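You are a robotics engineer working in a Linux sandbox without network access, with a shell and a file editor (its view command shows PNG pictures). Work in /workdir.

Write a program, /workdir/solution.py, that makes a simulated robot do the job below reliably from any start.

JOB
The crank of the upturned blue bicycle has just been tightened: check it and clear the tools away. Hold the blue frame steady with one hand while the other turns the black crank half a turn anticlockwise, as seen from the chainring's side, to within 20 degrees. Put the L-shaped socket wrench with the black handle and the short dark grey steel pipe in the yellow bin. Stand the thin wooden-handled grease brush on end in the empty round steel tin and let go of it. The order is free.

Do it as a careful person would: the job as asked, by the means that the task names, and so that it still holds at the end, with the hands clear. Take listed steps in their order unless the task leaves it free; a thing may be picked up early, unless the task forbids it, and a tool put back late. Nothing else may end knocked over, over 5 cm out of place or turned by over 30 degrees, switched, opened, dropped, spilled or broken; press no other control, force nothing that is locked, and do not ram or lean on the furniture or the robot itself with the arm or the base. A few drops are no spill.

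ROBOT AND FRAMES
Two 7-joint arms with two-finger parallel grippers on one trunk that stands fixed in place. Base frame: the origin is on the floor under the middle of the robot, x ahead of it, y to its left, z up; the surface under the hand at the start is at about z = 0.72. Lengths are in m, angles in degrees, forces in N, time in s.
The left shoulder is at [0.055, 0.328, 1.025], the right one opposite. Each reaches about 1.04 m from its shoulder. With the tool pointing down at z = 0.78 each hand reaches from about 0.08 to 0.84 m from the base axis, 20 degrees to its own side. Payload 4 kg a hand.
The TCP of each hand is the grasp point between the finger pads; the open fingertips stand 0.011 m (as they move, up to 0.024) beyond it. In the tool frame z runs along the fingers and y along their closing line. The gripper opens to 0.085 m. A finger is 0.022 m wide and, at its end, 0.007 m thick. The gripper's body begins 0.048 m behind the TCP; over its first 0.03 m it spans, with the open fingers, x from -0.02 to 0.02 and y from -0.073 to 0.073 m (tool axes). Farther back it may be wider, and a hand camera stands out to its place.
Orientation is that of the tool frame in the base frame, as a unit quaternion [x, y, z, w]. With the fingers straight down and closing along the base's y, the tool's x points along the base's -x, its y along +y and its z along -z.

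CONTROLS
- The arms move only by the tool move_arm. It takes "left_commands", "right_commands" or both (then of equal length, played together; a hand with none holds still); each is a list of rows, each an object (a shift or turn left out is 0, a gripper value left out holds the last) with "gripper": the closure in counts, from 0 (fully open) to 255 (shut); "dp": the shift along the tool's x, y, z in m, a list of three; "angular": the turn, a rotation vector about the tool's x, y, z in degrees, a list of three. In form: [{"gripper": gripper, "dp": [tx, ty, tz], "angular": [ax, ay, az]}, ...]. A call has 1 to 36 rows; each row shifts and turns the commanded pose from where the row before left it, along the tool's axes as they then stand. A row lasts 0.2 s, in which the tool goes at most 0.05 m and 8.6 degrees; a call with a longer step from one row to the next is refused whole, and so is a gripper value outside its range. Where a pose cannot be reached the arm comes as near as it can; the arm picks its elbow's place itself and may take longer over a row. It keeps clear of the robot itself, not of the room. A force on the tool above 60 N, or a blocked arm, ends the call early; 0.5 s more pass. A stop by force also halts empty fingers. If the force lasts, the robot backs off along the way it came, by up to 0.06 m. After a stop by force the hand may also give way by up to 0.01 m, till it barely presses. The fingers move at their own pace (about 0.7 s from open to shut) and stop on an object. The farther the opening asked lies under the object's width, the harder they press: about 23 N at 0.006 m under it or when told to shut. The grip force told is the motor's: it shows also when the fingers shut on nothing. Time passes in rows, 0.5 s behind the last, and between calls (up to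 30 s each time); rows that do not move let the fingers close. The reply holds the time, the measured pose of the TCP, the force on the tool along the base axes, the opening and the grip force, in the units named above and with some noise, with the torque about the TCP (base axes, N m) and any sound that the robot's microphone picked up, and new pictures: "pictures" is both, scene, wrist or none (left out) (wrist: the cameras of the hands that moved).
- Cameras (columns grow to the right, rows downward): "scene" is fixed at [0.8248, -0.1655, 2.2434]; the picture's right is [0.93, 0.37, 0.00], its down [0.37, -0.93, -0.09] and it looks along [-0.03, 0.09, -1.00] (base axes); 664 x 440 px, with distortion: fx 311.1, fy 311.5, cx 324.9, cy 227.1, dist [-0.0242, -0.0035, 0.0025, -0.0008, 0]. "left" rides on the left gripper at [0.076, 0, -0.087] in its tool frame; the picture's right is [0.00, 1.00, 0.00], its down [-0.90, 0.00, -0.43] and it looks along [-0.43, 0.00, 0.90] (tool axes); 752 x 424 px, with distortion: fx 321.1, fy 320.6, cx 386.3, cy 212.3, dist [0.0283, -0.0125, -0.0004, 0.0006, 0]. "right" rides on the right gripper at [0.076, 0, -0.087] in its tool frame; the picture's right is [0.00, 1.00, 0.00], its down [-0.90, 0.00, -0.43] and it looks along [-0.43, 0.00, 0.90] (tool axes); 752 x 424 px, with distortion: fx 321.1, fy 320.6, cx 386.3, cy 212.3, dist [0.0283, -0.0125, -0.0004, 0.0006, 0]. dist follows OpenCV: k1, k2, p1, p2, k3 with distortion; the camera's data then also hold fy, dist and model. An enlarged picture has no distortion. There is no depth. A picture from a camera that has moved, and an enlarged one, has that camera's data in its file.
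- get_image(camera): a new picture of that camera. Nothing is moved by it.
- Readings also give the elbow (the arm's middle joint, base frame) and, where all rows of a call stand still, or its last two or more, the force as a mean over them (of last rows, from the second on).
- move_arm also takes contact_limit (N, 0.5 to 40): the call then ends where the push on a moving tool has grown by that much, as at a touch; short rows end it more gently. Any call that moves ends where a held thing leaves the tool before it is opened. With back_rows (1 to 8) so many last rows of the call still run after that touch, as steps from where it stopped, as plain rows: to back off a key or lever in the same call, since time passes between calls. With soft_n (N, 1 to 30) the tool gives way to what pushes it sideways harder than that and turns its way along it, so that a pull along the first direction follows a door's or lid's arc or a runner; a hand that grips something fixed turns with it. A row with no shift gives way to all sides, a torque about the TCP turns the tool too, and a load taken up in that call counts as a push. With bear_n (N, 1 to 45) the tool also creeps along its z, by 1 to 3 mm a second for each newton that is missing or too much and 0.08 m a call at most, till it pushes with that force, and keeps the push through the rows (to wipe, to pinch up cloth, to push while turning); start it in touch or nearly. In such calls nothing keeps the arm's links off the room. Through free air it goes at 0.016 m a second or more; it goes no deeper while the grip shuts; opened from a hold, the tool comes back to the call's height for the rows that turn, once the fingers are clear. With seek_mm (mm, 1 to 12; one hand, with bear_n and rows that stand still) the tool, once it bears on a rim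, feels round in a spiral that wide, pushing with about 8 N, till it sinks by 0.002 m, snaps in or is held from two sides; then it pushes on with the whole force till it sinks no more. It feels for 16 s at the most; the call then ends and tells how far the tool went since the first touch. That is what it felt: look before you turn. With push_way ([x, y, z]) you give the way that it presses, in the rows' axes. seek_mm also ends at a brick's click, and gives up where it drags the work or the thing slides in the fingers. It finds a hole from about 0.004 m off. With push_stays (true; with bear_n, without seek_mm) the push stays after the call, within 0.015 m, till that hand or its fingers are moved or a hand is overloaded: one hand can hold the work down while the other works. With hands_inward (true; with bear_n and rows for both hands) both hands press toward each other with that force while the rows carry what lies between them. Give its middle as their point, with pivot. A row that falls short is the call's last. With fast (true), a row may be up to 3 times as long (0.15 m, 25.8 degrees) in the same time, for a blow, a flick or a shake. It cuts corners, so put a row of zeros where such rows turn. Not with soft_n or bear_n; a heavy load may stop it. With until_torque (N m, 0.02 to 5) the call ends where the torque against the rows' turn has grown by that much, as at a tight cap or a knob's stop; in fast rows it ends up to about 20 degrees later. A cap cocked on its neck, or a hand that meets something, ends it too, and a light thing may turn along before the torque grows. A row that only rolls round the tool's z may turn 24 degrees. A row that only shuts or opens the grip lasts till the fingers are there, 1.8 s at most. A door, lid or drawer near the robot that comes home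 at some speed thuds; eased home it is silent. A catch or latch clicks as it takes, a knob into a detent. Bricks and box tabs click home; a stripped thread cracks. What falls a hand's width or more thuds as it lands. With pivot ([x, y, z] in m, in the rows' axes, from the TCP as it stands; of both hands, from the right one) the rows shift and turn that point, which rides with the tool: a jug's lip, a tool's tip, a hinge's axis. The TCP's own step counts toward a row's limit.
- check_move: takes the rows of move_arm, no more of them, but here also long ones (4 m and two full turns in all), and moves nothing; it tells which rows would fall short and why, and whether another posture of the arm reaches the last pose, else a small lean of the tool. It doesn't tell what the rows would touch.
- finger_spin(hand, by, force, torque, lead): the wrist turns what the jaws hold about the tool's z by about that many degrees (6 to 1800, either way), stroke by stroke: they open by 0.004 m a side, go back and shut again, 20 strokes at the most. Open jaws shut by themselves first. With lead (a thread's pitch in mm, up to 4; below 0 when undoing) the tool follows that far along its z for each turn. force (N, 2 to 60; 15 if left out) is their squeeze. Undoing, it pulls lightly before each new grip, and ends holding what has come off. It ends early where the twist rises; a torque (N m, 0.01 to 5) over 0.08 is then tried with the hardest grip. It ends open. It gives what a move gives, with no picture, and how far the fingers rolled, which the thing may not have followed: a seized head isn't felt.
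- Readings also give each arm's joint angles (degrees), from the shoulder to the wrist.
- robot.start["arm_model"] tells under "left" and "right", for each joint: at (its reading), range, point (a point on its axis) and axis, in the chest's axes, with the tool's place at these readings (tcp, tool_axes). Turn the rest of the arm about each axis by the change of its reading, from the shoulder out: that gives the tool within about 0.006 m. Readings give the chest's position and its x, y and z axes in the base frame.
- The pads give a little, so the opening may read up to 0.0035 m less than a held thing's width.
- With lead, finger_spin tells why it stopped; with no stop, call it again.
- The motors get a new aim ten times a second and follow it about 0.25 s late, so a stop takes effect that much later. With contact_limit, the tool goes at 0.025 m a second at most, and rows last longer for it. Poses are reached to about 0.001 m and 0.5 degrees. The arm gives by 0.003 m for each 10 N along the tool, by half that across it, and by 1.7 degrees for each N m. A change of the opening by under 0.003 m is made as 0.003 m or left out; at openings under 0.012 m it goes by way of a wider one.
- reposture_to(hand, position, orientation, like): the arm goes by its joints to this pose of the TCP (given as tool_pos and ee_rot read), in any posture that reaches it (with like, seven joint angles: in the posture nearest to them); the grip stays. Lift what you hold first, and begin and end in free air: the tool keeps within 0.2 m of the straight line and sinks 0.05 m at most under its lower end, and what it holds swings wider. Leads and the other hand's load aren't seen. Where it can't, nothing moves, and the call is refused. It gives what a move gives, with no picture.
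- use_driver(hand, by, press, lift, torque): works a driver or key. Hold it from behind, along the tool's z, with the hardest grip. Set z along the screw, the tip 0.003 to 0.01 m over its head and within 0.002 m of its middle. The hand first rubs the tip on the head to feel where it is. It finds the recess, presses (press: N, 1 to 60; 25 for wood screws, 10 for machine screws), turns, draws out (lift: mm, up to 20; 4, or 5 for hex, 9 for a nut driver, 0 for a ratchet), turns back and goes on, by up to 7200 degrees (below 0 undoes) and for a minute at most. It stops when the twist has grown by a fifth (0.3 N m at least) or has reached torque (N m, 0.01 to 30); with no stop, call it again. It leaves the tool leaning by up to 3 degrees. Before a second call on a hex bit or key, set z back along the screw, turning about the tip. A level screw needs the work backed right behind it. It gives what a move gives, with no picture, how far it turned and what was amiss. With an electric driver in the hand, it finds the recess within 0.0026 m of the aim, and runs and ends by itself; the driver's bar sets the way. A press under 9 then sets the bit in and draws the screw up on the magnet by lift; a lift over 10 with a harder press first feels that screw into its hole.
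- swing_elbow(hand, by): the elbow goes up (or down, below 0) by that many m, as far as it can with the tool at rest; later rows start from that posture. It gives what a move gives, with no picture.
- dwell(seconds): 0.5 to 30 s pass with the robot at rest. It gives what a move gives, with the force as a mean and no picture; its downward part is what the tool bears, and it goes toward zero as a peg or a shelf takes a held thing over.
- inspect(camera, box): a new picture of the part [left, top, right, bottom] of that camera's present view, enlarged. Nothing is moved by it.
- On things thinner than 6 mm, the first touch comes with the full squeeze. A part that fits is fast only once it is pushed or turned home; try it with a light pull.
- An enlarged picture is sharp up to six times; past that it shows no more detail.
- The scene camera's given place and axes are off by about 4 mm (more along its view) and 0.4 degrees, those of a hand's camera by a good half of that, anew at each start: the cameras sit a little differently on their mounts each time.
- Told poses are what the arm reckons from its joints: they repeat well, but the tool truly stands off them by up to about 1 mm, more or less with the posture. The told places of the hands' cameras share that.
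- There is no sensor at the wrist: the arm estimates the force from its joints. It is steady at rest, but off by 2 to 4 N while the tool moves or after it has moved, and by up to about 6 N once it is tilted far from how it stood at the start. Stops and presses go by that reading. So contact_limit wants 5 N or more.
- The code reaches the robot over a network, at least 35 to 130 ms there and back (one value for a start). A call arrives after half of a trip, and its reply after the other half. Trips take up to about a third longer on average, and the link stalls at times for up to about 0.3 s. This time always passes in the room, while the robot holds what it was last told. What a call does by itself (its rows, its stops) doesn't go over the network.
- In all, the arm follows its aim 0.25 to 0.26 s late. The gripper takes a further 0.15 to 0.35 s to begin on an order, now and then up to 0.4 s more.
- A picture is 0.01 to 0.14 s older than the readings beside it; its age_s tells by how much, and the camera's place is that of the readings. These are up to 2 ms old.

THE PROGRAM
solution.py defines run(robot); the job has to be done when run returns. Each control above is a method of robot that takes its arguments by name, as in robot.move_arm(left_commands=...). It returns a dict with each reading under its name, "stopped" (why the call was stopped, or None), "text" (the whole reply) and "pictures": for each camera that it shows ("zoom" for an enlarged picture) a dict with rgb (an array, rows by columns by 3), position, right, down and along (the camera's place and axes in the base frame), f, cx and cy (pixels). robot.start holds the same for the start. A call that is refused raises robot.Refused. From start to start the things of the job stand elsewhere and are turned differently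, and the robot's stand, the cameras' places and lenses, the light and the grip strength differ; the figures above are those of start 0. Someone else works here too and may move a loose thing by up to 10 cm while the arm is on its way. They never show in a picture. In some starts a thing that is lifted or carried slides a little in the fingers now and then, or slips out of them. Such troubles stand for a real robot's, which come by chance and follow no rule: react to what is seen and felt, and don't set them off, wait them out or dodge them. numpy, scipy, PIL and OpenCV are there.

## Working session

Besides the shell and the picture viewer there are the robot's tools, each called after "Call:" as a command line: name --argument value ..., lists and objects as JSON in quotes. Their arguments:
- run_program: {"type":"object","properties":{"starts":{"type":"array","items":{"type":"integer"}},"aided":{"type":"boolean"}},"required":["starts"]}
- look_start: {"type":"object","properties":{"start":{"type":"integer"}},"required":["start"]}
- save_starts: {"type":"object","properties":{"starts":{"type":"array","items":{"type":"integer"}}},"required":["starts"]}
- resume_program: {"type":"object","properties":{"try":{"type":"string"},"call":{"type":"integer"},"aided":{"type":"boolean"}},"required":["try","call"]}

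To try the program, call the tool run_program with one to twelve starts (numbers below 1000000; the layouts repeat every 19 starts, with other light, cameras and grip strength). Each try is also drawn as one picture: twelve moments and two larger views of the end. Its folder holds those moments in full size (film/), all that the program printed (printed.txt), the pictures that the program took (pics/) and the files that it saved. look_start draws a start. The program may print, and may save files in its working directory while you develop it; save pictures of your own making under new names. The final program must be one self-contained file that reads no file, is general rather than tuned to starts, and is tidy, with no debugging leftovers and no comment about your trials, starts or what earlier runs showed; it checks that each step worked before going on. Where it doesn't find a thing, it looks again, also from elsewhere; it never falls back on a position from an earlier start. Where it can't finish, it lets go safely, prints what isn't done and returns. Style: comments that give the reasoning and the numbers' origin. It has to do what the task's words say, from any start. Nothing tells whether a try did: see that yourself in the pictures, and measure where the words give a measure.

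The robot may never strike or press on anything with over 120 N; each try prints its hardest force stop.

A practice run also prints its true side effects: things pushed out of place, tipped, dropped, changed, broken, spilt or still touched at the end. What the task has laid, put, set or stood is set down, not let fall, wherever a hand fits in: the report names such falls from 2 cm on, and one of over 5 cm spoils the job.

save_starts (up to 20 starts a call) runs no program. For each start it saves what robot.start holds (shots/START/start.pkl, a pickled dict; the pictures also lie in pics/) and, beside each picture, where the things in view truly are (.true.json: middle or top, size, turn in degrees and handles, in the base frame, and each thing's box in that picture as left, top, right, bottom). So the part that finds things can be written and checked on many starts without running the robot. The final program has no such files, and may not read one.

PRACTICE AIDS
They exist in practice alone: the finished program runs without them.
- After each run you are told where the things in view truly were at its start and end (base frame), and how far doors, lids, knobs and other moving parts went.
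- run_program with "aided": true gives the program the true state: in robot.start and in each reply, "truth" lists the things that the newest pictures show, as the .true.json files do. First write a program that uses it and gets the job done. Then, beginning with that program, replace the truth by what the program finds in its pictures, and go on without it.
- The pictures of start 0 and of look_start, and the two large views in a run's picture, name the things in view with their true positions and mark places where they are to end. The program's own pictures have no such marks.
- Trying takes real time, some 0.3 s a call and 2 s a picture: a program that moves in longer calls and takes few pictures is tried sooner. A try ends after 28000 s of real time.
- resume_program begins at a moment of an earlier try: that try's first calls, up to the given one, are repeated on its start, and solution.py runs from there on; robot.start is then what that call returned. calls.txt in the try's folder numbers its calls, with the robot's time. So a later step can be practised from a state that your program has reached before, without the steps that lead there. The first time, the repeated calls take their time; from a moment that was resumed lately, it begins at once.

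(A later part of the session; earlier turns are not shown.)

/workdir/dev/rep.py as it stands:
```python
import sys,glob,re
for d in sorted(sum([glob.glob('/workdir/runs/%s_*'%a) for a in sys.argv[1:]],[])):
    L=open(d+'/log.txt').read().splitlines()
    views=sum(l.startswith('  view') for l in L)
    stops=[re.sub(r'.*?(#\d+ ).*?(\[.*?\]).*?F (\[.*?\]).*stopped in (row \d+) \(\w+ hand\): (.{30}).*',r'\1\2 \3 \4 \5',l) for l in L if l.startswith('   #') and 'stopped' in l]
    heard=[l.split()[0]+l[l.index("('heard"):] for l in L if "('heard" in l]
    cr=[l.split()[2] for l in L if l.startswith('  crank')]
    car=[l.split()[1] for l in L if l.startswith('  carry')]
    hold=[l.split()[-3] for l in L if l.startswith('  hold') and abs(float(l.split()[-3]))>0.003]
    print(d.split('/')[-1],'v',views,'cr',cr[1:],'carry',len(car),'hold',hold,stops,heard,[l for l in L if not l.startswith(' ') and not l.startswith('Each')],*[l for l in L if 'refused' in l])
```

Call:
run_program --starts '[2,3,4,5,6,7,8,9,10]'

```text
start 2: the program ran to its end; ended at 334 s after 158 calls; force stops 0; side effects: none; picture: runs/017_start2/film.png
truly, at the start (base frame, m): bicycle frame middle [0.969, 0.06, 1.018], turned -90.0 degrees; crank middle [0.914, 0.011, 1.289], turned to -0.5 degrees (shut 0.0, open 360.0); socket wrench middle [0.753, -0.172, 0.73], turned -168.0 degrees; spares bin middle [0.375, 0.339, 0.782], turned 88.0 degrees; steel pipe middle [0.797, -0.234, 0.732], turned -157.0 degrees; grease brush middle [0.34, -0.021, 0.727], turned 85.0 degrees; open tin middle [0.561, -0.169, 0.757], turned -4.0 degrees
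truly, at the end (base frame, m): bicycle frame middle [0.969, 0.06, 1.018], turned -90.0 degrees; crank middle [0.91, 0.033, 1.277], turned to 181.0 degrees (shut 0.0, open 360.0); socket wrench middle [0.376, 0.337, 0.734], turned -2.0 degrees; spares bin middle [0.375, 0.34, 0.782], turned 88.0 degrees; steel pipe middle [0.384, 0.395, 0.736], turned 178.0 degrees; grease brush middle [0.552, -0.204, 0.807], turned 71.0 degrees; open tin middle [0.56, -0.171, 0.757], turned -3.0 degrees; black bicycle middle [0.516, 0.826, 1.161], turned -90.0 degrees
truly, parts that move: crank turns from 0 (shut) to 360 (open) degrees: -0.5 at the start, -0.9 to 181 on the way, 181 at the end; lower fork legs slides from 0 (shut) to 35 (open) mm: 0.5 at the start, 0.4 to 0.5 on the way, 0.4 at the end; rear derailleur turns from -14 (shut) to 14 (open) degrees: -0.4 at the start, -0.4 to -0.4 on the way, -0.4 at the end; chain turns from -100 (shut) to 100 (open) degrees: 13.7 at the start, 13.7 to 13.7 on the way, 13.7 at the end; chain turns from -100 (shut) to 100 (open) degrees: -7.9 at the start, -7.9 to -7.9 on the way, -7.9 at the end; chain turns from -100 (shut) to 100 (open) degrees: 3.9 at the start, 3.6 to 3.9 on the way, 3.6 at the end; chain turns from -100 (shut) to 100 (open) degrees: 4.4 at the start, 4.4 to 4.5 on the way, 4.5 at the end; chain turns from -100 (shut) to 100 (open) degrees: -7.2 at the start, -7.3 to -7.2 on the way, -7.3 at the end
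Each step is seen to be done.

start 3: the program ran to its end; ended at 346 s after 146 calls; force stops 0; side effects: none; picture: runs/017_start3/film.png
truly, at the start (base frame, m): bicycle frame middle [0.969, 0.06, 1.018], turned -90.0 degrees; crank middle [0.914, 0.011, 1.289], turned to -0.5 degrees (shut 0.0, open 360.0); socket wrench middle [0.753, -0.172, 0.73], turned -168.0 degrees; spares bin middle [0.332, 0.256, 0.782], turned 101.0 degrees; steel pipe middle [0.797, -0.234, 0.732], turned -157.0 degrees; grease brush middle [0.389, 0.02, 0.727], turned -177.0 degrees; open tin middle [0.426, -0.352, 0.757], turned -159.0 degrees
truly, at the end (base frame, m): bicycle frame middle [0.969, 0.06, 1.018], turned -90.0 degrees; crank middle [0.91, 0.033, 1.278], turned to 180.4 degrees (shut 0.0, open 360.0); socket wrench middle [0.338, 0.244, 0.734], turned 12.0 degrees; spares bin middle [0.332, 0.256, 0.782], turned 101.0 degrees; steel pipe middle [0.342, 0.241, 0.745], turned -177.0 degrees; grease brush middle [0.409, -0.381, 0.807], turned 51.0 degrees; open tin middle [0.426, -0.352, 0.757], turned -159.0 degrees
truly, parts that move: crank turns from 0 (shut) to 360 (open) degrees: -0.5 at the start, -1 to 180.4 on the way, 180.4 at the end; lower fork legs slides from 0 (shut) to 35 (open) mm: 0.5 at the start, 0.4 to 0.5 on the way, 0.4 at the end; rear derailleur turns from -14 (shut) to 14 (open) degrees: -0.4 at the start, -0.4 to -0.4 on the way, -0.4 at the end; chain turns from -100 (shut) to 100 (open) degrees: 13.7 at the start, 13.7 to 13.7 on the way, 13.7 at the end; chain turns from -100 (shut) to 100 (open) degrees: -7.9 at the start, -7.9 to -7.9 on the way, -7.9 at the end; chain turns from -100 (shut) to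 100 (open) degrees: 3.9 at the start, 3.6 to 3.9 on the way, 3.6 at the end; chain turns from -100 (shut) to 100 (open) degrees: 4.4 at the start, 4.4 to 4.5 on the way, 4.5 at the end; chain turns from -100 (shut) to 100 (open) degrees: -7.2 at the start, -7.3 to -7.2 on the way, -7.3 at the end
Each step is seen to be done.

start 4: the program ran to its end; ended at 327 s after 146 calls; force stops 0; side effects: none; picture: runs/017_start4/film.png
truly, at the start (base frame, m): bicycle frame middle [0.969, 0.11, 1.018], turned -90.0 degrees; crank middle [0.914, 0.061, 1.289], turned to -0.5 degrees (shut 0.0, open 360.0); socket wrench middle [0.753, -0.122, 0.73], turned -168.0 degrees; spares bin middle [0.375, 0.346, 0.782], turned -30.0 degrees; steel pipe middle [0.797, -0.184, 0.732], turned -157.0 degrees; grease brush middle [0.459, 0.013, 0.727], turned -123.0 degrees; open tin middle [0.419, -0.215, 0.757], turned 64.0 degrees
truly, at the end (base frame, m): bicycle frame middle [0.969, 0.11, 1.018], turned -90.0 degrees; crank middle [0.91, 0.083, 1.278], turned to 180.9 degrees (shut 0.0, open 360.0); socket wrench middle [0.364, 0.358, 0.734], turned -121.0 degrees; spares bin middle [0.375, 0.346, 0.782], turned -30.0 degrees; steel pipe middle [0.329, 0.354, 0.736], turned -120.0 degrees; grease brush middle [0.455, -0.213, 0.807], turned 177.0 degrees; open tin middle [0.422, -0.214, 0.757], turned 63.0 degrees; black bicycle middle [0.516, 0.876, 1.161], turned -90.0 degrees; pedal middle [0.363, -0.741, 0.73], turned -10.0 degrees
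truly, parts that move: crank turns from 0 (shut) to 360 (open) degrees: -0.5 at the start, -1.4 to 180.9 on the way, 180.9 at the end; chain turns from -100 (shut) to 100 (open) degrees: 8.6 at the start, -9.1 to 8.6 on the way, -9.1 at the end; chain turns from -100 (shut) to 100 (open) degrees: 4.4 at the start, 4.4 to 4.6 on the way, 4.6 at the end; chain turns from -100 (shut) to 100 (open) degrees: 8.6 at the start, 8.6 to 8.8 on the way, 8.8 at the end; rear derailleur turns from -14 (shut) to 14 (open) degrees: -0.4 at the start, -1 to -0.4 on the way, -1 at the end; chain turns from -100 (shut) to 100 (open) degrees: -7.9 at the start, -7.9 to -7.9 on the way, -7.9 at the end; chain turns from -100 (shut) to 100 (open) degrees: 13.7 at the start, 13.7 to 13.7 on the way, 13.7 at the end; chain turns from -100 (shut) to 100 (open) degrees: 3.9 at the start, 3.6 to 3.9 on the way, 3.6 at the end
Each step is seen to be done.

start 5: the program ran to its end; ended at 340 s after 151 calls; force stops 0; side effects: none; picture: runs/017_start5/film.png
truly, at the start (base frame, m): bicycle frame middle [0.969, 0.11, 1.018], turned -90.0 degrees; crank middle [0.914, 0.061, 1.289], turned to -0.5 degrees (shut 0.0, open 360.0); socket wrench middle [0.753, -0.122, 0.73], turned -168.0 degrees; spares bin middle [0.35, 0.373, 0.782], turned 115.0 degrees; steel pipe middle [0.797, -0.184, 0.732], turned -157.0 degrees; grease brush middle [0.338, -0.078, 0.727], turned 23.0 degrees; open tin middle [0.431, -0.343, 0.757], turned -88.0 degrees
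truly, at the end (base frame, m): bicycle frame middle [0.969, 0.11, 1.018], turned -90.0 degrees; crank middle [0.91, 0.083, 1.278], turned to 179.8 degrees (shut 0.0, open 360.0); socket wrench middle [0.351, 0.388, 0.734], turned -156.0 degrees; spares bin middle [0.35, 0.373, 0.782], turned 115.0 degrees; steel pipe middle [0.34, 0.412, 0.747], turned -159.0 degrees; grease brush middle [0.413, -0.375, 0.807], turned 66.0 degrees; open tin middle [0.43, -0.346, 0.757], turned -90.0 degrees; black bicycle middle [0.516, 0.876, 1.161], turned -90.0 degrees; pedal middle [0.363, -0.741, 0.73], turned -10.0 degrees
truly, parts that move: crank turns from 0 (shut) to 360 (open) degrees: -0.5 at the start, -1.4 to 179.8 on the way, 179.8 at the end; chain turns from -100 (shut) to 100 (open) degrees: 8.6 at the start, -3.6 to 8.6 on the way, -3.6 at the end; chain turns from -100 (shut) to 100 (open) degrees: 4.4 at the start, 4.4 to 4.6 on the way, 4.6 at the end; chain turns from -100 (shut) to 100 (open) degrees: 8.6 at the start, 8.6 to 8.8 on the way, 8.8 at the end; rear derailleur turns from -14 (shut) to 14 (open) degrees: -0.4 at the start, -1 to -0.4 on the way, -1 at the end; chain turns from -100 (shut) to 100 (open) degrees: -7.9 at the start, -7.9 to -7.4 on the way, -7.4 at the end; chain turns from -100 (shut) to 100 (open) degrees: 13.7 at the start, 13.7 to 13.7 on the way, 13.7 at the end; chain turns from -100 (shut) to 100 (open) degrees: 3.9 at the start, 3.6 to 3.9 on the way, 3.6 at the end
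Each step is seen to be done.

start 6: the program ran to its end; ended at 421 s after 195 calls; force stops 0; side effects: none; picture: runs/017_start6/film.png
truly, at the start (base frame, m): bicycle frame middle [0.969, 0.06, 1.018], turned -90.0 degrees; crank middle [0.914, 0.011, 1.289], turned to -0.5 degrees (shut 0.0, open 360.0); socket wrench middle [0.753, -0.172, 0.73], turned -168.0 degrees; spares bin middle [0.315, 0.044, 0.782], turned 91.0 degrees; steel pipe middle [0.797, -0.234, 0.732], turned -157.0 degrees; grease brush middle [0.286, -0.38, 0.727], turned 44.0 degrees; open tin middle [0.575, -0.12, 0.757], turned -60.0 degrees
truly, at the end (base frame, m): bicycle frame middle [0.969, 0.06, 1.018], turned -90.0 degrees; crank middle [0.91, 0.033, 1.278], turned to 179.4 degrees (shut 0.0, open 360.0); socket wrench middle [0.321, 0.06, 0.734], turned -178.0 degrees; spares bin middle [0.315, 0.044, 0.782], turned 91.0 degrees; steel pipe middle [0.323, 0.061, 0.745], turned -5.0 degrees; grease brush middle [0.605, -0.098, 0.807], turned -136.0 degrees; open tin middle [0.578, -0.118, 0.757], turned -60.0 degrees
truly, parts that move: crank turns from 0 (shut) to 360 (open) degrees: -0.5 at the start, -0.9 to 179.4 on the way, 179.4 at the end; lower fork legs slides from 0 (shut) to 35 (open) mm: 0.5 at the start, 0.4 to 0.5 on the way, 0.4 at the end; rear derailleur turns from -14 (shut) to 14 (open) degrees: -0.4 at the start, -0.4 to -0.4 on the way, -0.4 at the end; chain turns from -100 (shut) to 100 (open) degrees: 13.7 at the start, 13.7 to 13.7 on the way, 13.7 at the end; chain turns from -100 (shut) to 100 (open) degrees: -7.9 at the start, -7.9 to -7.9 on the way, -7.9 at the end; chain turns from -100 (shut) to 100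 (open) degrees: 3.9 at the start, 3.6 to 3.9 on the way, 3.6 at the end; chain turns from -100 (shut) to 100 (open) degrees: 4.4 at the start, 4.4 to 4.5 on the way, 4.5 at the end; chain turns from -100 (shut) to 100 (open) degrees: -3.3 at the start, -3.8 to -3.3 on the way, -3.8 at the end
Looking again: the grease brush is no longer where it was.
Each step is seen to be done.

start 7: the program ran to its end; ended at 329 s after 147 calls; force stops 0; side effects: none; picture: runs/017_start7/film.png
truly, at the start (base frame, m): bicycle frame middle [0.969, 0.11, 1.018], turned -90.0 degrees; crank middle [0.914, 0.061, 1.289], turned to -0.5 degrees (shut 0.0, open 360.0); socket wrench middle [0.753, -0.122, 0.73], turned -168.0 degrees; spares bin middle [0.414, 0.309, 0.782], turned 148.0 degrees; steel pipe middle [0.797, -0.184, 0.732], turned -157.0 degrees; grease brush middle [0.394, -0.092, 0.727], turned 172.0 degrees; open tin middle [0.28, -0.187, 0.757], turned 70.0 degrees
truly, at the end (base frame, m): bicycle frame middle [0.971, 0.111, 1.018], turned -90.0 degrees; crank middle [0.912, 0.083, 1.278], turned to 179.1 degrees (shut 0.0, open 360.0); socket wrench middle [0.404, 0.32, 0.734], turned -123.0 degrees; spares bin middle [0.414, 0.309, 0.782], turned 148.0 degrees; steel pipe middle [0.377, 0.326, 0.747], turned -121.0 degrees; grease brush middle [0.256, -0.161, 0.807], turned -53.0 degrees; open tin middle [0.279, -0.186, 0.757], turned 71.0 degrees; black bicycle middle [0.516, 0.876, 1.161], turned -90.0 degrees; pedal middle [0.363, -0.741, 0.73], turned -10.0 degrees
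truly, parts that move: crank turns from 0 (shut) to 360 (open) degrees: -0.5 at the start, -1.4 to 179.1 on the way, 179.1 at the end; chain turns from -100 (shut) to 100 (open) degrees: 4.4 at the start, -9 to 4.6 on the way, -9 at the end; rear derailleur turns from -14 (shut) to 14 (open) degrees: -0.4 at the start, -1 to -0.4 on the way, -1 at the end; chain turns from -100 (shut) to 100 (open) degrees: 4.4 at the start, 4.4 to 4.5 on the way, 4.5 at the end; chain turns from -100 (shut) to 100 (open) degrees: -7.9 at the start, -7.9 to -7.9 on the way, -7.9 at the end; chain turns from -100 (shut) to 100 (open) degrees: 13.7 at the start, 13.7 to 13.7 on the way, 13.7 at the end; chain turns from -100 (shut) to 100 (open) degrees: 3.9 at the start, 3.9 to 3.9 on the way, 3.9 at the end; chain turns from -100 (shut) to 100 (open) degrees: 8.6 at the start, 8.6 to 8.7 on the way, 8.7 at the end
Each step is seen to be done.

start 8: the program ran to its end; ended at 440 s after 196 calls; force stops 0; side effects: none; picture: runs/017_start8/film.png
truly, at the start (base frame, m): bicycle frame middle [1.019, 0.06, 1.018], turned -90.0 degrees; crank middle [0.964, 0.011, 1.289], turned to -0.5 degrees (shut 0.0, open 360.0); socket wrench middle [0.803, -0.172, 0.73], turned -168.0 degrees; spares bin middle [0.536, 0.377, 0.782], turned -82.0 degrees; steel pipe middle [0.847, -0.234, 0.732], turned -157.0 degrees; grease brush middle [0.382, -0.243, 0.727], turned -83.0 degrees; open tin middle [0.454, -0.032, 0.757], turned 175.0 degrees
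truly, at the end (base frame, m): bicycle frame middle [1.019, 0.06, 1.018], turned -90.0 degrees; crank middle [0.96, 0.033, 1.278], turned to 180.0 degrees (shut 0.0, open 360.0); socket wrench middle [0.529, 0.363, 0.734], turned 7.0 degrees; spares bin middle [0.536, 0.378, 0.782], turned -82.0 degrees; steel pipe middle [0.518, 0.429, 0.736], turned -173.0 degrees; grease brush middle [0.446, 0.003, 0.807], turned -77.0 degrees; open tin middle [0.454, -0.029, 0.757], turned 176.0 degrees; black bicycle middle [0.566, 0.826, 1.161], turned -90.0 degrees
truly, parts that move: crank turns from 0 (shut) to 360 (open) degrees: -0.5 at the start, -1.5 to 180 on the way, 180 at the end; chain turns from -100 (shut) to 100 (open) degrees: 4.4 at the start, 4.4 to 4.6 on the way, 4.6 at the end; chain turns from -100 (shut) to 100 (open) degrees: -3.3 at the start, -3.9 to -3.3 on the way, -3.9 at the end; chain turns from -100 (shut) to 100 (open) degrees: 8.6 at the start, 8.6 to 8.8 on the way, 8.8 at the end; chain turns from -100 (shut) to 100 (open) degrees: 0.8 at the start, 0.8 to 1.4 on the way, 1.4 at the end; chain turns from -100 (shut) to 100 (open) degrees: -4.7 at the start, -4.7 to -4.4 on the way, -4.4 at the end; chain turns from -100 (shut) to 100 (open) degrees: 0.4 at the start, 0.1 to 0.4 on the way, 0.1 at the end; chain turns from -100 (shut) to 100 (open) degrees: -7.2 at the start, -7.2 to -7.2 on the way, -7.2 at the end
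Each step is seen to be done.

start 9: the program ran to its end; ended at 389 s after 163 calls; force stops 0; side effects: none; picture: runs/017_start9/film.png
truly, at the start (base frame, m): bicycle frame middle [0.969, 0.11, 1.018], turned -90.0 degrees; crank middle [0.914, 0.061, 1.289], turned to -0.5 degrees (shut 0.0, open 360.0); socket wrench middle [0.753, -0.122, 0.73], turned -168.0 degrees; spares bin middle [0.478, 0.372, 0.782], turned -45.0 degrees; steel pipe middle [0.797, -0.184, 0.732], turned -157.0 degrees; grease brush middle [0.477, -0.194, 0.727], turned 13.0 degrees; open tin middle [0.436, -0.419, 0.757], turned -118.0 degrees
truly, at the end (base frame, m): bicycle frame middle [0.971, 0.111, 1.018], turned -90.0 degrees; crank middle [0.912, 0.083, 1.278], turned to 180.3 degrees (shut 0.0, open 360.0); socket wrench middle [0.465, 0.381, 0.734], turned -135.0 degrees; spares bin middle [0.478, 0.372, 0.782], turned -45.0 degrees; steel pipe middle [0.441, 0.392, 0.747], turned -136.0 degrees; grease brush middle [0.425, -0.451, 0.807], turned 62.0 degrees; open tin middle [0.436, -0.419, 0.757], turned -118.0 degrees; pedal middle [0.363, -0.741, 0.73], turned -10.0 degrees
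truly, parts that move: crank turns from 0 (shut) to 360 (open) degrees: -0.5 at the start, -1.4 to 180.3 on the way, 180.3 at the end; chain turns from -100 (shut) to 100 (open) degrees: 8.6 at the start, 4.6 to 8.6 on the way, 4.6 at the end; chain turns from -100 (shut) to 100 (open) degrees: 4.4 at the start, 4.4 to 4.5 on the way, 4.5 at the end; chain turns from -100 (shut) to 100 (open) degrees: 8.6 at the start, 8.6 to 8.8 on the way, 8.8 at the end; rear derailleur turns from -14 (shut) to 14 (open) degrees: -0.4 at the start, -1 to -0.4 on the way, -1 at the end; chain turns from -100 (shut) to 100 (open) degrees: -7.9 at the start, -7.9 to -7.9 on the way, -7.9 at the end; chain turns from -100 (shut) to 100 (open) degrees: 13.7 at the start, 13.7 to 13.7 on the way, 13.7 at the end; chain turns from -100 (shut) to 100 (open) degrees: 3.9 at the start, 3.9 to 3.9 on the way, 3.9 at the end
Looking again: the grease brush is no longer where it was.
Each step is seen to be done.

start 10: the program ran to its end; ended at 316 s after 144 calls; force stops 0; side effects: none; picture: runs/017_start10/film.png
truly, at the start (base frame, m): bicycle frame middle [0.969, 0.06, 1.018], turned -90.0 degrees; crank middle [0.914, 0.011, 1.289], turned to -0.5 degrees (shut 0.0, open 360.0); socket wrench middle [0.753, -0.172, 0.73], turned -168.0 degrees; spares bin middle [0.338, 0.383, 0.782], turned 115.0 degrees; steel pipe middle [0.797, -0.234, 0.732], turned -157.0 degrees; grease brush middle [0.335, -0.219, 0.727], turned 1.0 degrees; open tin middle [0.435, -0.422, 0.757], turned 25.0 degrees
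truly, at the end (base frame, m): bicycle frame middle [0.969, 0.06, 1.018], turned -90.0 degrees; crank middle [0.91, 0.033, 1.277], turned to 181.0 degrees (shut 0.0, open 360.0); socket wrench middle [0.337, 0.4, 0.734], turned -155.0 degrees; spares bin middle [0.338, 0.383, 0.782], turned 115.0 degrees; steel pipe middle [0.328, 0.422, 0.747], turned -158.0 degrees; grease brush middle [0.423, -0.457, 0.807], turned 78.0 degrees; open tin middle [0.435, -0.425, 0.757], turned 22.0 degrees; black bicycle middle [0.516, 0.826, 1.161], turned -90.0 degrees
truly, parts that move: crank turns from 0 (shut) to 360 (open) degrees: -0.5 at the start, -0.9 to 181 on the way, 181 at the end; lower fork legs slides from 0 (shut) to 35 (open) mm: 0.5 at the start, 0.4 to 0.5 on the way, 0.4 at the end; rear derailleur turns from -14 (shut) to 14 (open) degrees: -0.4 at the start, -0.9 to -0.4 on the way, -0.9 at the end; chain turns from -100 (shut) to 100 (open) degrees: 13.7 at the start, 13.7 to 13.7 on the way, 13.7 at the end; chain turns from -100 (shut) to 100 (open) degrees: -7.9 at the start, -7.9 to -7.9 on the way, -7.9 at the end; chain turns from -100 (shut) to 100 (open) degrees: 4.4 at the start, 4.4 to 4.5 on the way, 4.5 at the end; chain turns from -100 (shut) to 100 (open) degrees: 3.9 at the start, 3.6 to 3.9 on the way, 3.6 at the end; chain turns from -100 (shut) to 100 (open) degrees: -3.3 at the start, -3.8 to -3.3 on the way, -3.8 at the end
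Each step is seen to be done.
```

```bash
cd /workdir && ls && ls dev && python3 dev/rep.py 017 | head -150
```

```text
dev
pics
runs
shots
solution.py
start0
tab.py
v
build.sh
cal.py
cal2.py
cal3.py
ds.py
dv.py
e1.py
e10.py
e11.py
e12.py
e12r.py
e13.py
e14.py
e15.py
e2.py
e3.py
e4.py
e5.py
e6.py
e7.py
e8.py
e8r.py
e9.py
ev.py
fake.py
kin.py
mont.py
offs.pkl
p0_head.py
p1_shapes.py
p2_arm.py
p2_arm_v1.py
p3_eyes.py
p3_eyes_v1.py
p4_job.py
p4_job_v1.py
p4_job_v2.py
rep.py
shim.py
sol_keep.py
t_arm.py
truth_eyes.py
xlib.py
017_start10 v 28 cr ['-0.5'] carry 4 hold [] ['#96 [0.3288, 0.4108, 0.7607] [0.0, 0.1, 0.1] row 5 the force on the tool changed '] [] []    #refused reposture_to it found no way there; nothing moved    #refused reposture_to it found no way there; nothing moved    #refused reposture_to it found no way there; nothing moved    #refused reposture_to it found no way there; nothing moved
017_start2 v 31 cr ['0.0'] carry 8 hold [] ['#112 [0.3824, 0.3685, 0.7735] [0.5, -1.7, -3.6] row 4 the force on the tool changed '] [] []    #refused reposture_to it found no way there; nothing moved    #refused reposture_to it found no way there; nothing moved    #refused reposture_to it found no way there; nothing moved
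017_start3 v 26 cr ['0.0'] carry 3 hold ['0.004', '-0.004'] ['#96 [0.3382, 0.2289, 0.7603] [1.2, 1.9, -3.0] row 4 the force on the tool changed '] [] []    #refused reposture_to it found no way there; nothing moved    #refused reposture_to it found no way there; nothing moved    #refused reposture_to it found no way there; nothing moved
017_start4 v 27 cr ['-0.5'] carry 4 hold [] ['#102 [0.3417, 0.3502, 0.7671] [0.2, 1.3, -3.3] row 5 the force on the tool changed '] [] []    #refused reposture_to it found no way there; nothing moved    #refused reposture_to it found no way there; nothing moved
017_start5 v 27 cr ['0.0'] carry 4 hold [] ['#103 [0.3429, 0.3984, 0.7614] [-1.0, -2.1, -0.3] row 5 the force on the tool changed '] [] []    #refused reposture_to it found no way there; nothing moved    #refused reposture_to it found no way there; nothing moved    #refused reposture_to it found no way there; nothing moved
017_start6 v 38 cr ['0.0'] carry 4 hold [] ['#104 [0.3257, 0.0735, 0.7585] [1.3, -1.9, 1.6] row 5 the force on the tool changed ', '#177 [0.5922, -0.1087, 0.85] [0.2, 0.0, 1.9] row 5 the force on the tool changed '] [] ['Looking again: the grease brush is no longer where it was.']    #refused reposture_to it found no way there; nothing moved    #refused reposture_to it found no way there; nothing moved    #refused reposture_to it found no way there; nothing moved
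017_start7 v 29 cr ['0.5'] carry 5 hold [] ['#102 [0.3829, 0.3189, 0.7694] [-0.2, -1.0, -4.1] row 5 the force on the tool changed ', '#133 [0.2654, -0.1716, 0.852] [-0.1, -3.4, -0.3] row 5 the force on the tool changed '] [] []    #refused reposture_to it found no way there; nothing moved    #refused reposture_to it found no way there; nothing moved
017_start8 v 39 cr ['0.5'] carry 4 hold ['-0.006'] ['#89 [0.5585, 0.1255, 0.7488] [-0.9, -1.6, -2.8] row 2 the force on the tool changed ', '#146 [0.5167, 0.4039, 0.7753] [-1.8, -1.4, -2.7] row 4 the force on the tool changed '] [] []    #refused reposture_to it found no way there; nothing moved    #refused reposture_to it found no way there; nothing moved    #refused reposture_to it found no way there; nothing moved    #refused reposture_to it found no way there; nothing moved
017_start9 v 30 cr ['0.5'] carry 4 hold [] ['#104 [0.4486, 0.3817, 0.7702] [0.2, -0.5, -3.0] row 4 the force on the tool changed '] [] ['Looking again: the grease brush is no longer where it was.']    #refused reposture_to it found no way there; nothing moved    #refused reposture_to it found no way there; nothing moved
```

```bash
cd /workdir/dev && cat build.sh && wc -l p*.py && cat p0_head.py p1_shapes.py
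```

```text
#!/bin/sh
cd /workdir
case $1 in
dev) cat dev/p0_head.py dev/p1_shapes.py dev/p3_eyes.py dev/p2_arm.py dev/shim.py dev/p4_job.py > solution.py;;
final) cat dev/p0_head.py dev/p1_shapes.py dev/p3_eyes.py dev/p2_arm.py dev/p4_job.py | grep -v '# DEV$' > solution.py;;
esac
    77 p0_head.py
   157 p1_shapes.py
   243 p2_arm.py
   231 p2_arm_v1.py
   484 p3_eyes.py
   374 p3_eyes_v1.py
   600 p4_job.py
   363 p4_job_v1.py
   516 p4_job_v2.py
  3045 total
import contextlib
import itertools

import cv2
import numpy as np
from scipy.spatial.transform import Rotation

FLOOR = 0.72            # the surface that everything stands on (given with the job)
X, Y, Z = np.eye(3)


class Trouble(Exception):
    """A step did not work out; the text says what was seen or felt."""


# ---------------------------------------------------------------- geometry
# Poses are 4 x 4 matrices, lengths are in m and angles in degrees.

def unit(v):
    return np.asarray(v, float) / np.linalg.norm(v, axis=-1, keepdims=True)


def shift(x=0.0, y=0.0, z=0.0):
    pose = np.eye(4)
    pose[:3, 3] = x, y, z
    return pose


def turn(axis, degrees):
    pose = np.eye(4)
    pose[:3, :3] = Rotation.from_rotvec(np.radians(degrees) * axis).as_matrix()
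    return pose


def aimed(origin, z_axis, y_axis):
    """The pose at origin with this z axis, and its y axis as near y_axis as can be."""
    z = unit(z_axis)
    x = unit(np.cross(y_axis, z))
    pose = shift(*origin)
    pose[:3, :3] = np.column_stack([x, np.cross(z, x), z])
    return pose


def placed(pose, points):
    """Points given in the frame(s) of pose, in the frame that pose is given in."""
    return np.asarray(points) @ np.swapaxes(pose[..., :3, :3], -1, -2) + pose[..., None, :3, 3]


def twist(a, b):
    """The rotation vector (degrees, in a's axes) that turns pose a into pose b."""
    return Rotation.from_matrix(a[:3, :3].T @ b[:3, :3]).as_rotvec(degrees=True)


def apart(a, b):
    """Distance and angle between two poses."""
    return np.linalg.norm(a[:3, 3] - b[:3, 3]), np.linalg.norm(twist(a, b))


def between(a, b, step, angle):
    """Evenly spaced poses after a up to b, at most step and angle apart."""
    distance, degrees = apart(a, b)
    count = max(1, int(np.ceil(max(distance / step, degrees / angle))))
    way, vector = b[:3, 3] - a[:3, 3], twist(a, b)
    return [shift(*way * k / count) @ a @ turn(vector, k / count) for k in range(1, count + 1)]


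def heading(pose):
    """The compass direction of a pose's x axis."""
    return np.degrees(np.arctan2(pose[1, 0], pose[0, 0]))


def wrapped(degrees):
    return (degrees + 180.0) % 360.0 - 180.0


inverse = np.linalg.inv


# ---------------------------------------------------------------- shapes
# The sizes below are those of the things themselves, read off enlarged pictures.
# Where each thing stands is always taken from the cameras.

class Solid:
    """A box with rounded edges; with half sizes of zero it is a rod or a ball."""

    def __init__(self, pose, half, radius=0.0):
        self.back, self.half, self.radius = inverse(pose), np.array(half), radius

    def distance(self, points):
        over = np.abs(points @ self.back[:3, :3].T + self.back[:3, 3]) - self.half
        return (np.linalg.norm(np.maximum(over, 0), axis=-1)
                + np.minimum(over.max(-1), 0) - self.radius)


def block(pose, low, high):
    low, high = np.array(low), np.array(high)
    return Solid(pose @ shift(*(low + high) / 2), (high - low) / 2)


def rod(pose, a, b, radius):
    """A round bar from a to b (in the frame of pose) with its ends rounded inward."""
    a, b = np.array(a, float), np.array(b, float)
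    half = max(np.linalg.norm(b - a) / 2 - radius / 2, 0.0)
    return Solid(pose @ aimed((a + b) / 2, b - a, np.eye(3)[np.abs(b - a).argmin()]),
                 (0, 0, half), radius)


def clearance(poses, balls, solids):
    """For each pose, the least gap between the balls (x, y, z, radius) on it and the solids."""
    centres = placed(np.asarray(poses), balls[:, :3])
    gaps = [solid.distance(centres) - balls[:, 3] for solid in solids]
    return np.min(gaps, axis=(0, -1)) if gaps else np.ones(centres.shape[:-2])


class Tool:
    """A long thing that lies on the floor, as round bars (from, to, radius) in its own frame.

    x runs along the first bar, which is the one to grip; holds are the places along it where
    the fingers may go, the best one first.
    """

    def __init__(self, name, bars, holds, weight):
        self.name, self.bars, self.holds, self.weight = name, bars, holds, weight
        self.radius = bars[0][2]
        self.balls = np.array([
            [*point, radius] for a, b, radius in bars
            for point in np.linspace(a + radius / 2 * unit(np.subtract(b, a)),
                                     b - radius / 2 * unit(np.subtract(b, a)),
                                     2 + int(np.linalg.norm(np.subtract(b, a)) / 0.02))])

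    def __str__(self):
        return self.name

    def solids(self, pose):
        return [rod(pose, *bar) for bar in self.bars]


# Handle, shaft, then head, shank and socket, which stand off sideways along +y. It balances
# near the handle's inner end.
WRENCH = Tool("socket wrench",
              [((-0.0975, 0, 0), (0.0165, 0, 0), 0.0102), ((0.0165, 0, 0), (0.0965, 0, 0), 0.0052),
               ((0.077, -0.0105, 0), (0.077, 0.0105, 0), 0.0105),
               ((0.077, 0.0105, 0), (0.077, 0.049, 0), 0.006),
               ((0.077, 0.049, 0), (0.077, 0.08, 0), 0.0105)],
              holds=(0.005, 0.0, -0.007, -0.014, -0.024), weight=4.0)
PIPE = Tool("steel pipe", [((-0.085, 0, 0), (0.085, 0, 0), 0.0128)],
            holds=(0.0, -0.01, 0.01, -0.02, 0.02, -0.03, 0.03), weight=2.0)
# Wooden handle, ferrule and bristles. Held this far up, the fingers stay well over the tin's rim.
BRUSH = Tool("grease brush",
             [((-0.0835, 0, 0), (0.034, 0, 0), 0.0065), ((0.034, 0, 0), (0.0565, 0, 0), 0.0076),
              ((0.0565, 0, 0), (0.0835, 0, 0), 0.0078)],
             holds=(-0.035, -0.045, -0.025, -0.055), weight=0.5)

# The bin's frame lies on the floor under its middle, with x toward its low, open front.
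BIN, BIN_HALF, BIN_TOP, BIN_LIP, BIN_FLOOR = "yellow bin", (0.1175, 0.075), 0.125, 0.062, 0.003
TIN, TIN_RADIUS, TIN_TOP, TIN_FLOOR = "steel tin", 0.042, 0.075, 0.002


def bin_solids(pose):
    """Side walls, their turned-in front edges, back wall, its ledge, and front lip."""
    (length, width), top = BIN_HALF, BIN_TOP
    return [block(pose, *corners) for corners in (
        ((-length, 0.071, 0), (length, width, top)), ((-length, -width, 0), (length, -0.071, top)),
        ((0.112, 0.061, 0), (length, width, top)), ((0.112, -width, 0), (length, -0.061, top)),
        ((-length, -width, 0), (-0.112, width, top)),
        ((-length, -width, 0.105), (-0.104, width, top)),
        ((0.111, -width, 0), (length, width, BIN_LIP)))]


def tin_solids(pose):
    return [Solid(pose @ shift(z=0.033), (0, 0, 0.033), TIN_RADIUS + 0.001)]


# The bicycle's frame has its origin in the middle of the crank's spindle, x toward the rear,
# z up and y away from the chainring's side.
BIKE, SPINDLE_HEIGHT = "blue frame", 0.563
DOWN_TUBE = ((-0.09, -0.004, -0.053), (-0.44, -0.012, -0.259), 0.025)
BLUE_TUBES = [
    DOWN_TUBE,
    ((-0.004, 0, -0.09), (-0.01, 0, -0.35), 0.015),                         # seat tube
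    ((-0.26, 0, -0.333), (-0.02, 0, -0.267), 0.019),                        # top tube, up to its bend
    ((0.089, -0.047, -0.032), (0.309, -0.052, -0.122), 0.012),              # chain stays
    ((0.091, 0.051, -0.028), (0.308, 0.089, -0.126), 0.012),
    ((0.019, -0.018, -0.263), (0.306, -0.067, -0.131), 0.008),              # seat stays
    ((0.02, 0.037, -0.266), (0.302, 0.087, -0.121), 0.008)]
BIKE_PARTS = [
    ((-0.46, 0, -0.342), (-0.26, 0, -0.33), 0.02),                          # rest of the top tube
    ((-0.46, 0, -0.24), (-0.485, 0, -0.37), 0.025),                         # head tube
    ((-0.14, 0, -0.52), (0.13, 0, -0.52), 0.065),                           # saddle
    ((-0.012, 0, -0.36), (-0.02, 0, -0.52), 0.016),                         # seat post
    ((0.3, -0.08, -0.11), (0.46, -0.08, -0.11), 0.06),                      # derailleur
    ((-0.5, 0, -0.25), (-0.5, 0, 0.2), 0.1),                                # fork
    ((-0.48, -0.32, -0.52), (-0.48, 0.32, -0.52), 0.07)]                    # handlebar
CRANK_LENGTH, CRANK_OUT = 0.153, 0.072      # spindle to pedal eye; the arm's middle off the frame's
RING_RADIUS, RING_OUT = 0.081, 0.0525


def bike_solids(pose):
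    return [rod(pose, *bar) for bar in BLUE_TUBES + BIKE_PARTS]


# The robot's own plate, the columns of its arms and its mast.
ROBOT_STAND = [block(np.eye(4), (-0.11, -0.47, 0.0), (0.175, 0.47, 0.745))] + [
    rod(np.eye(4), (x, y, 0.7), (x, y, top), 0.065)
    for x, y, top in ((0.06, 0.33, 1.1), (0.06, -0.33, 1.1), (-0.06, 0.0, 1.7))]


CAMERA = np.array([0.076, 0.0, -0.087])     # a hand camera's place in the tool's frame


def fingertip(opening):
    """How far the fingertips stand beyond the TCP: they swing on links 0.057 m long, from
    0.024 m when nearly shut to 0.011 m when open."""
    return 0.024 - 0.057 + np.sqrt(0.057 ** 2 - (opening / 2 - 0.0052) ** 2)


def hand_balls(opening):
    """The hand as balls (x, y, z, radius) in the tool's frame."""
    half, tip = opening / 2, fingertip(opening)
    knuckle = 0.058 + 0.1 * half + 0.004 * (half / 0.0425) ** 2
    balls = [(0, 0, -0.075, 0.025), (0, 0, -0.125, 0.042), (-0.043, 0, -0.1, 0.022),
             (0.081, 0, -0.102, 0.021)]                                     # body and camera
    balls += [(0, 0, z, 0.047) for z in (-0.17, -0.22, -0.27, -0.31)]       # wrist
    for y in (-1, 1):
        balls += [(0.055, 0.028 * y, -0.155, 0.025), (0, 0.02 * y, -0.085, 0.022),
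                  (0, y * (half + 0.016), tip - 0.051, 0.013),
                  (0, y * (half + 0.014 + knuckle) / 2, tip - 0.074, 0.011)]
        for x in (-1, 1):
            balls += [(0.0075 * x, y * (half + 0.0035), tip - 0.0035, 0.0035),
                      (0.008 * x, y * knuckle, tip - 0.097, 0.007)]
            balls += [(0.005 * x, y * (half + 0.0065), tip - back, 0.0065)
                      for back in (0.013, 0.024, 0.035)]
    return np.array(balls)
```

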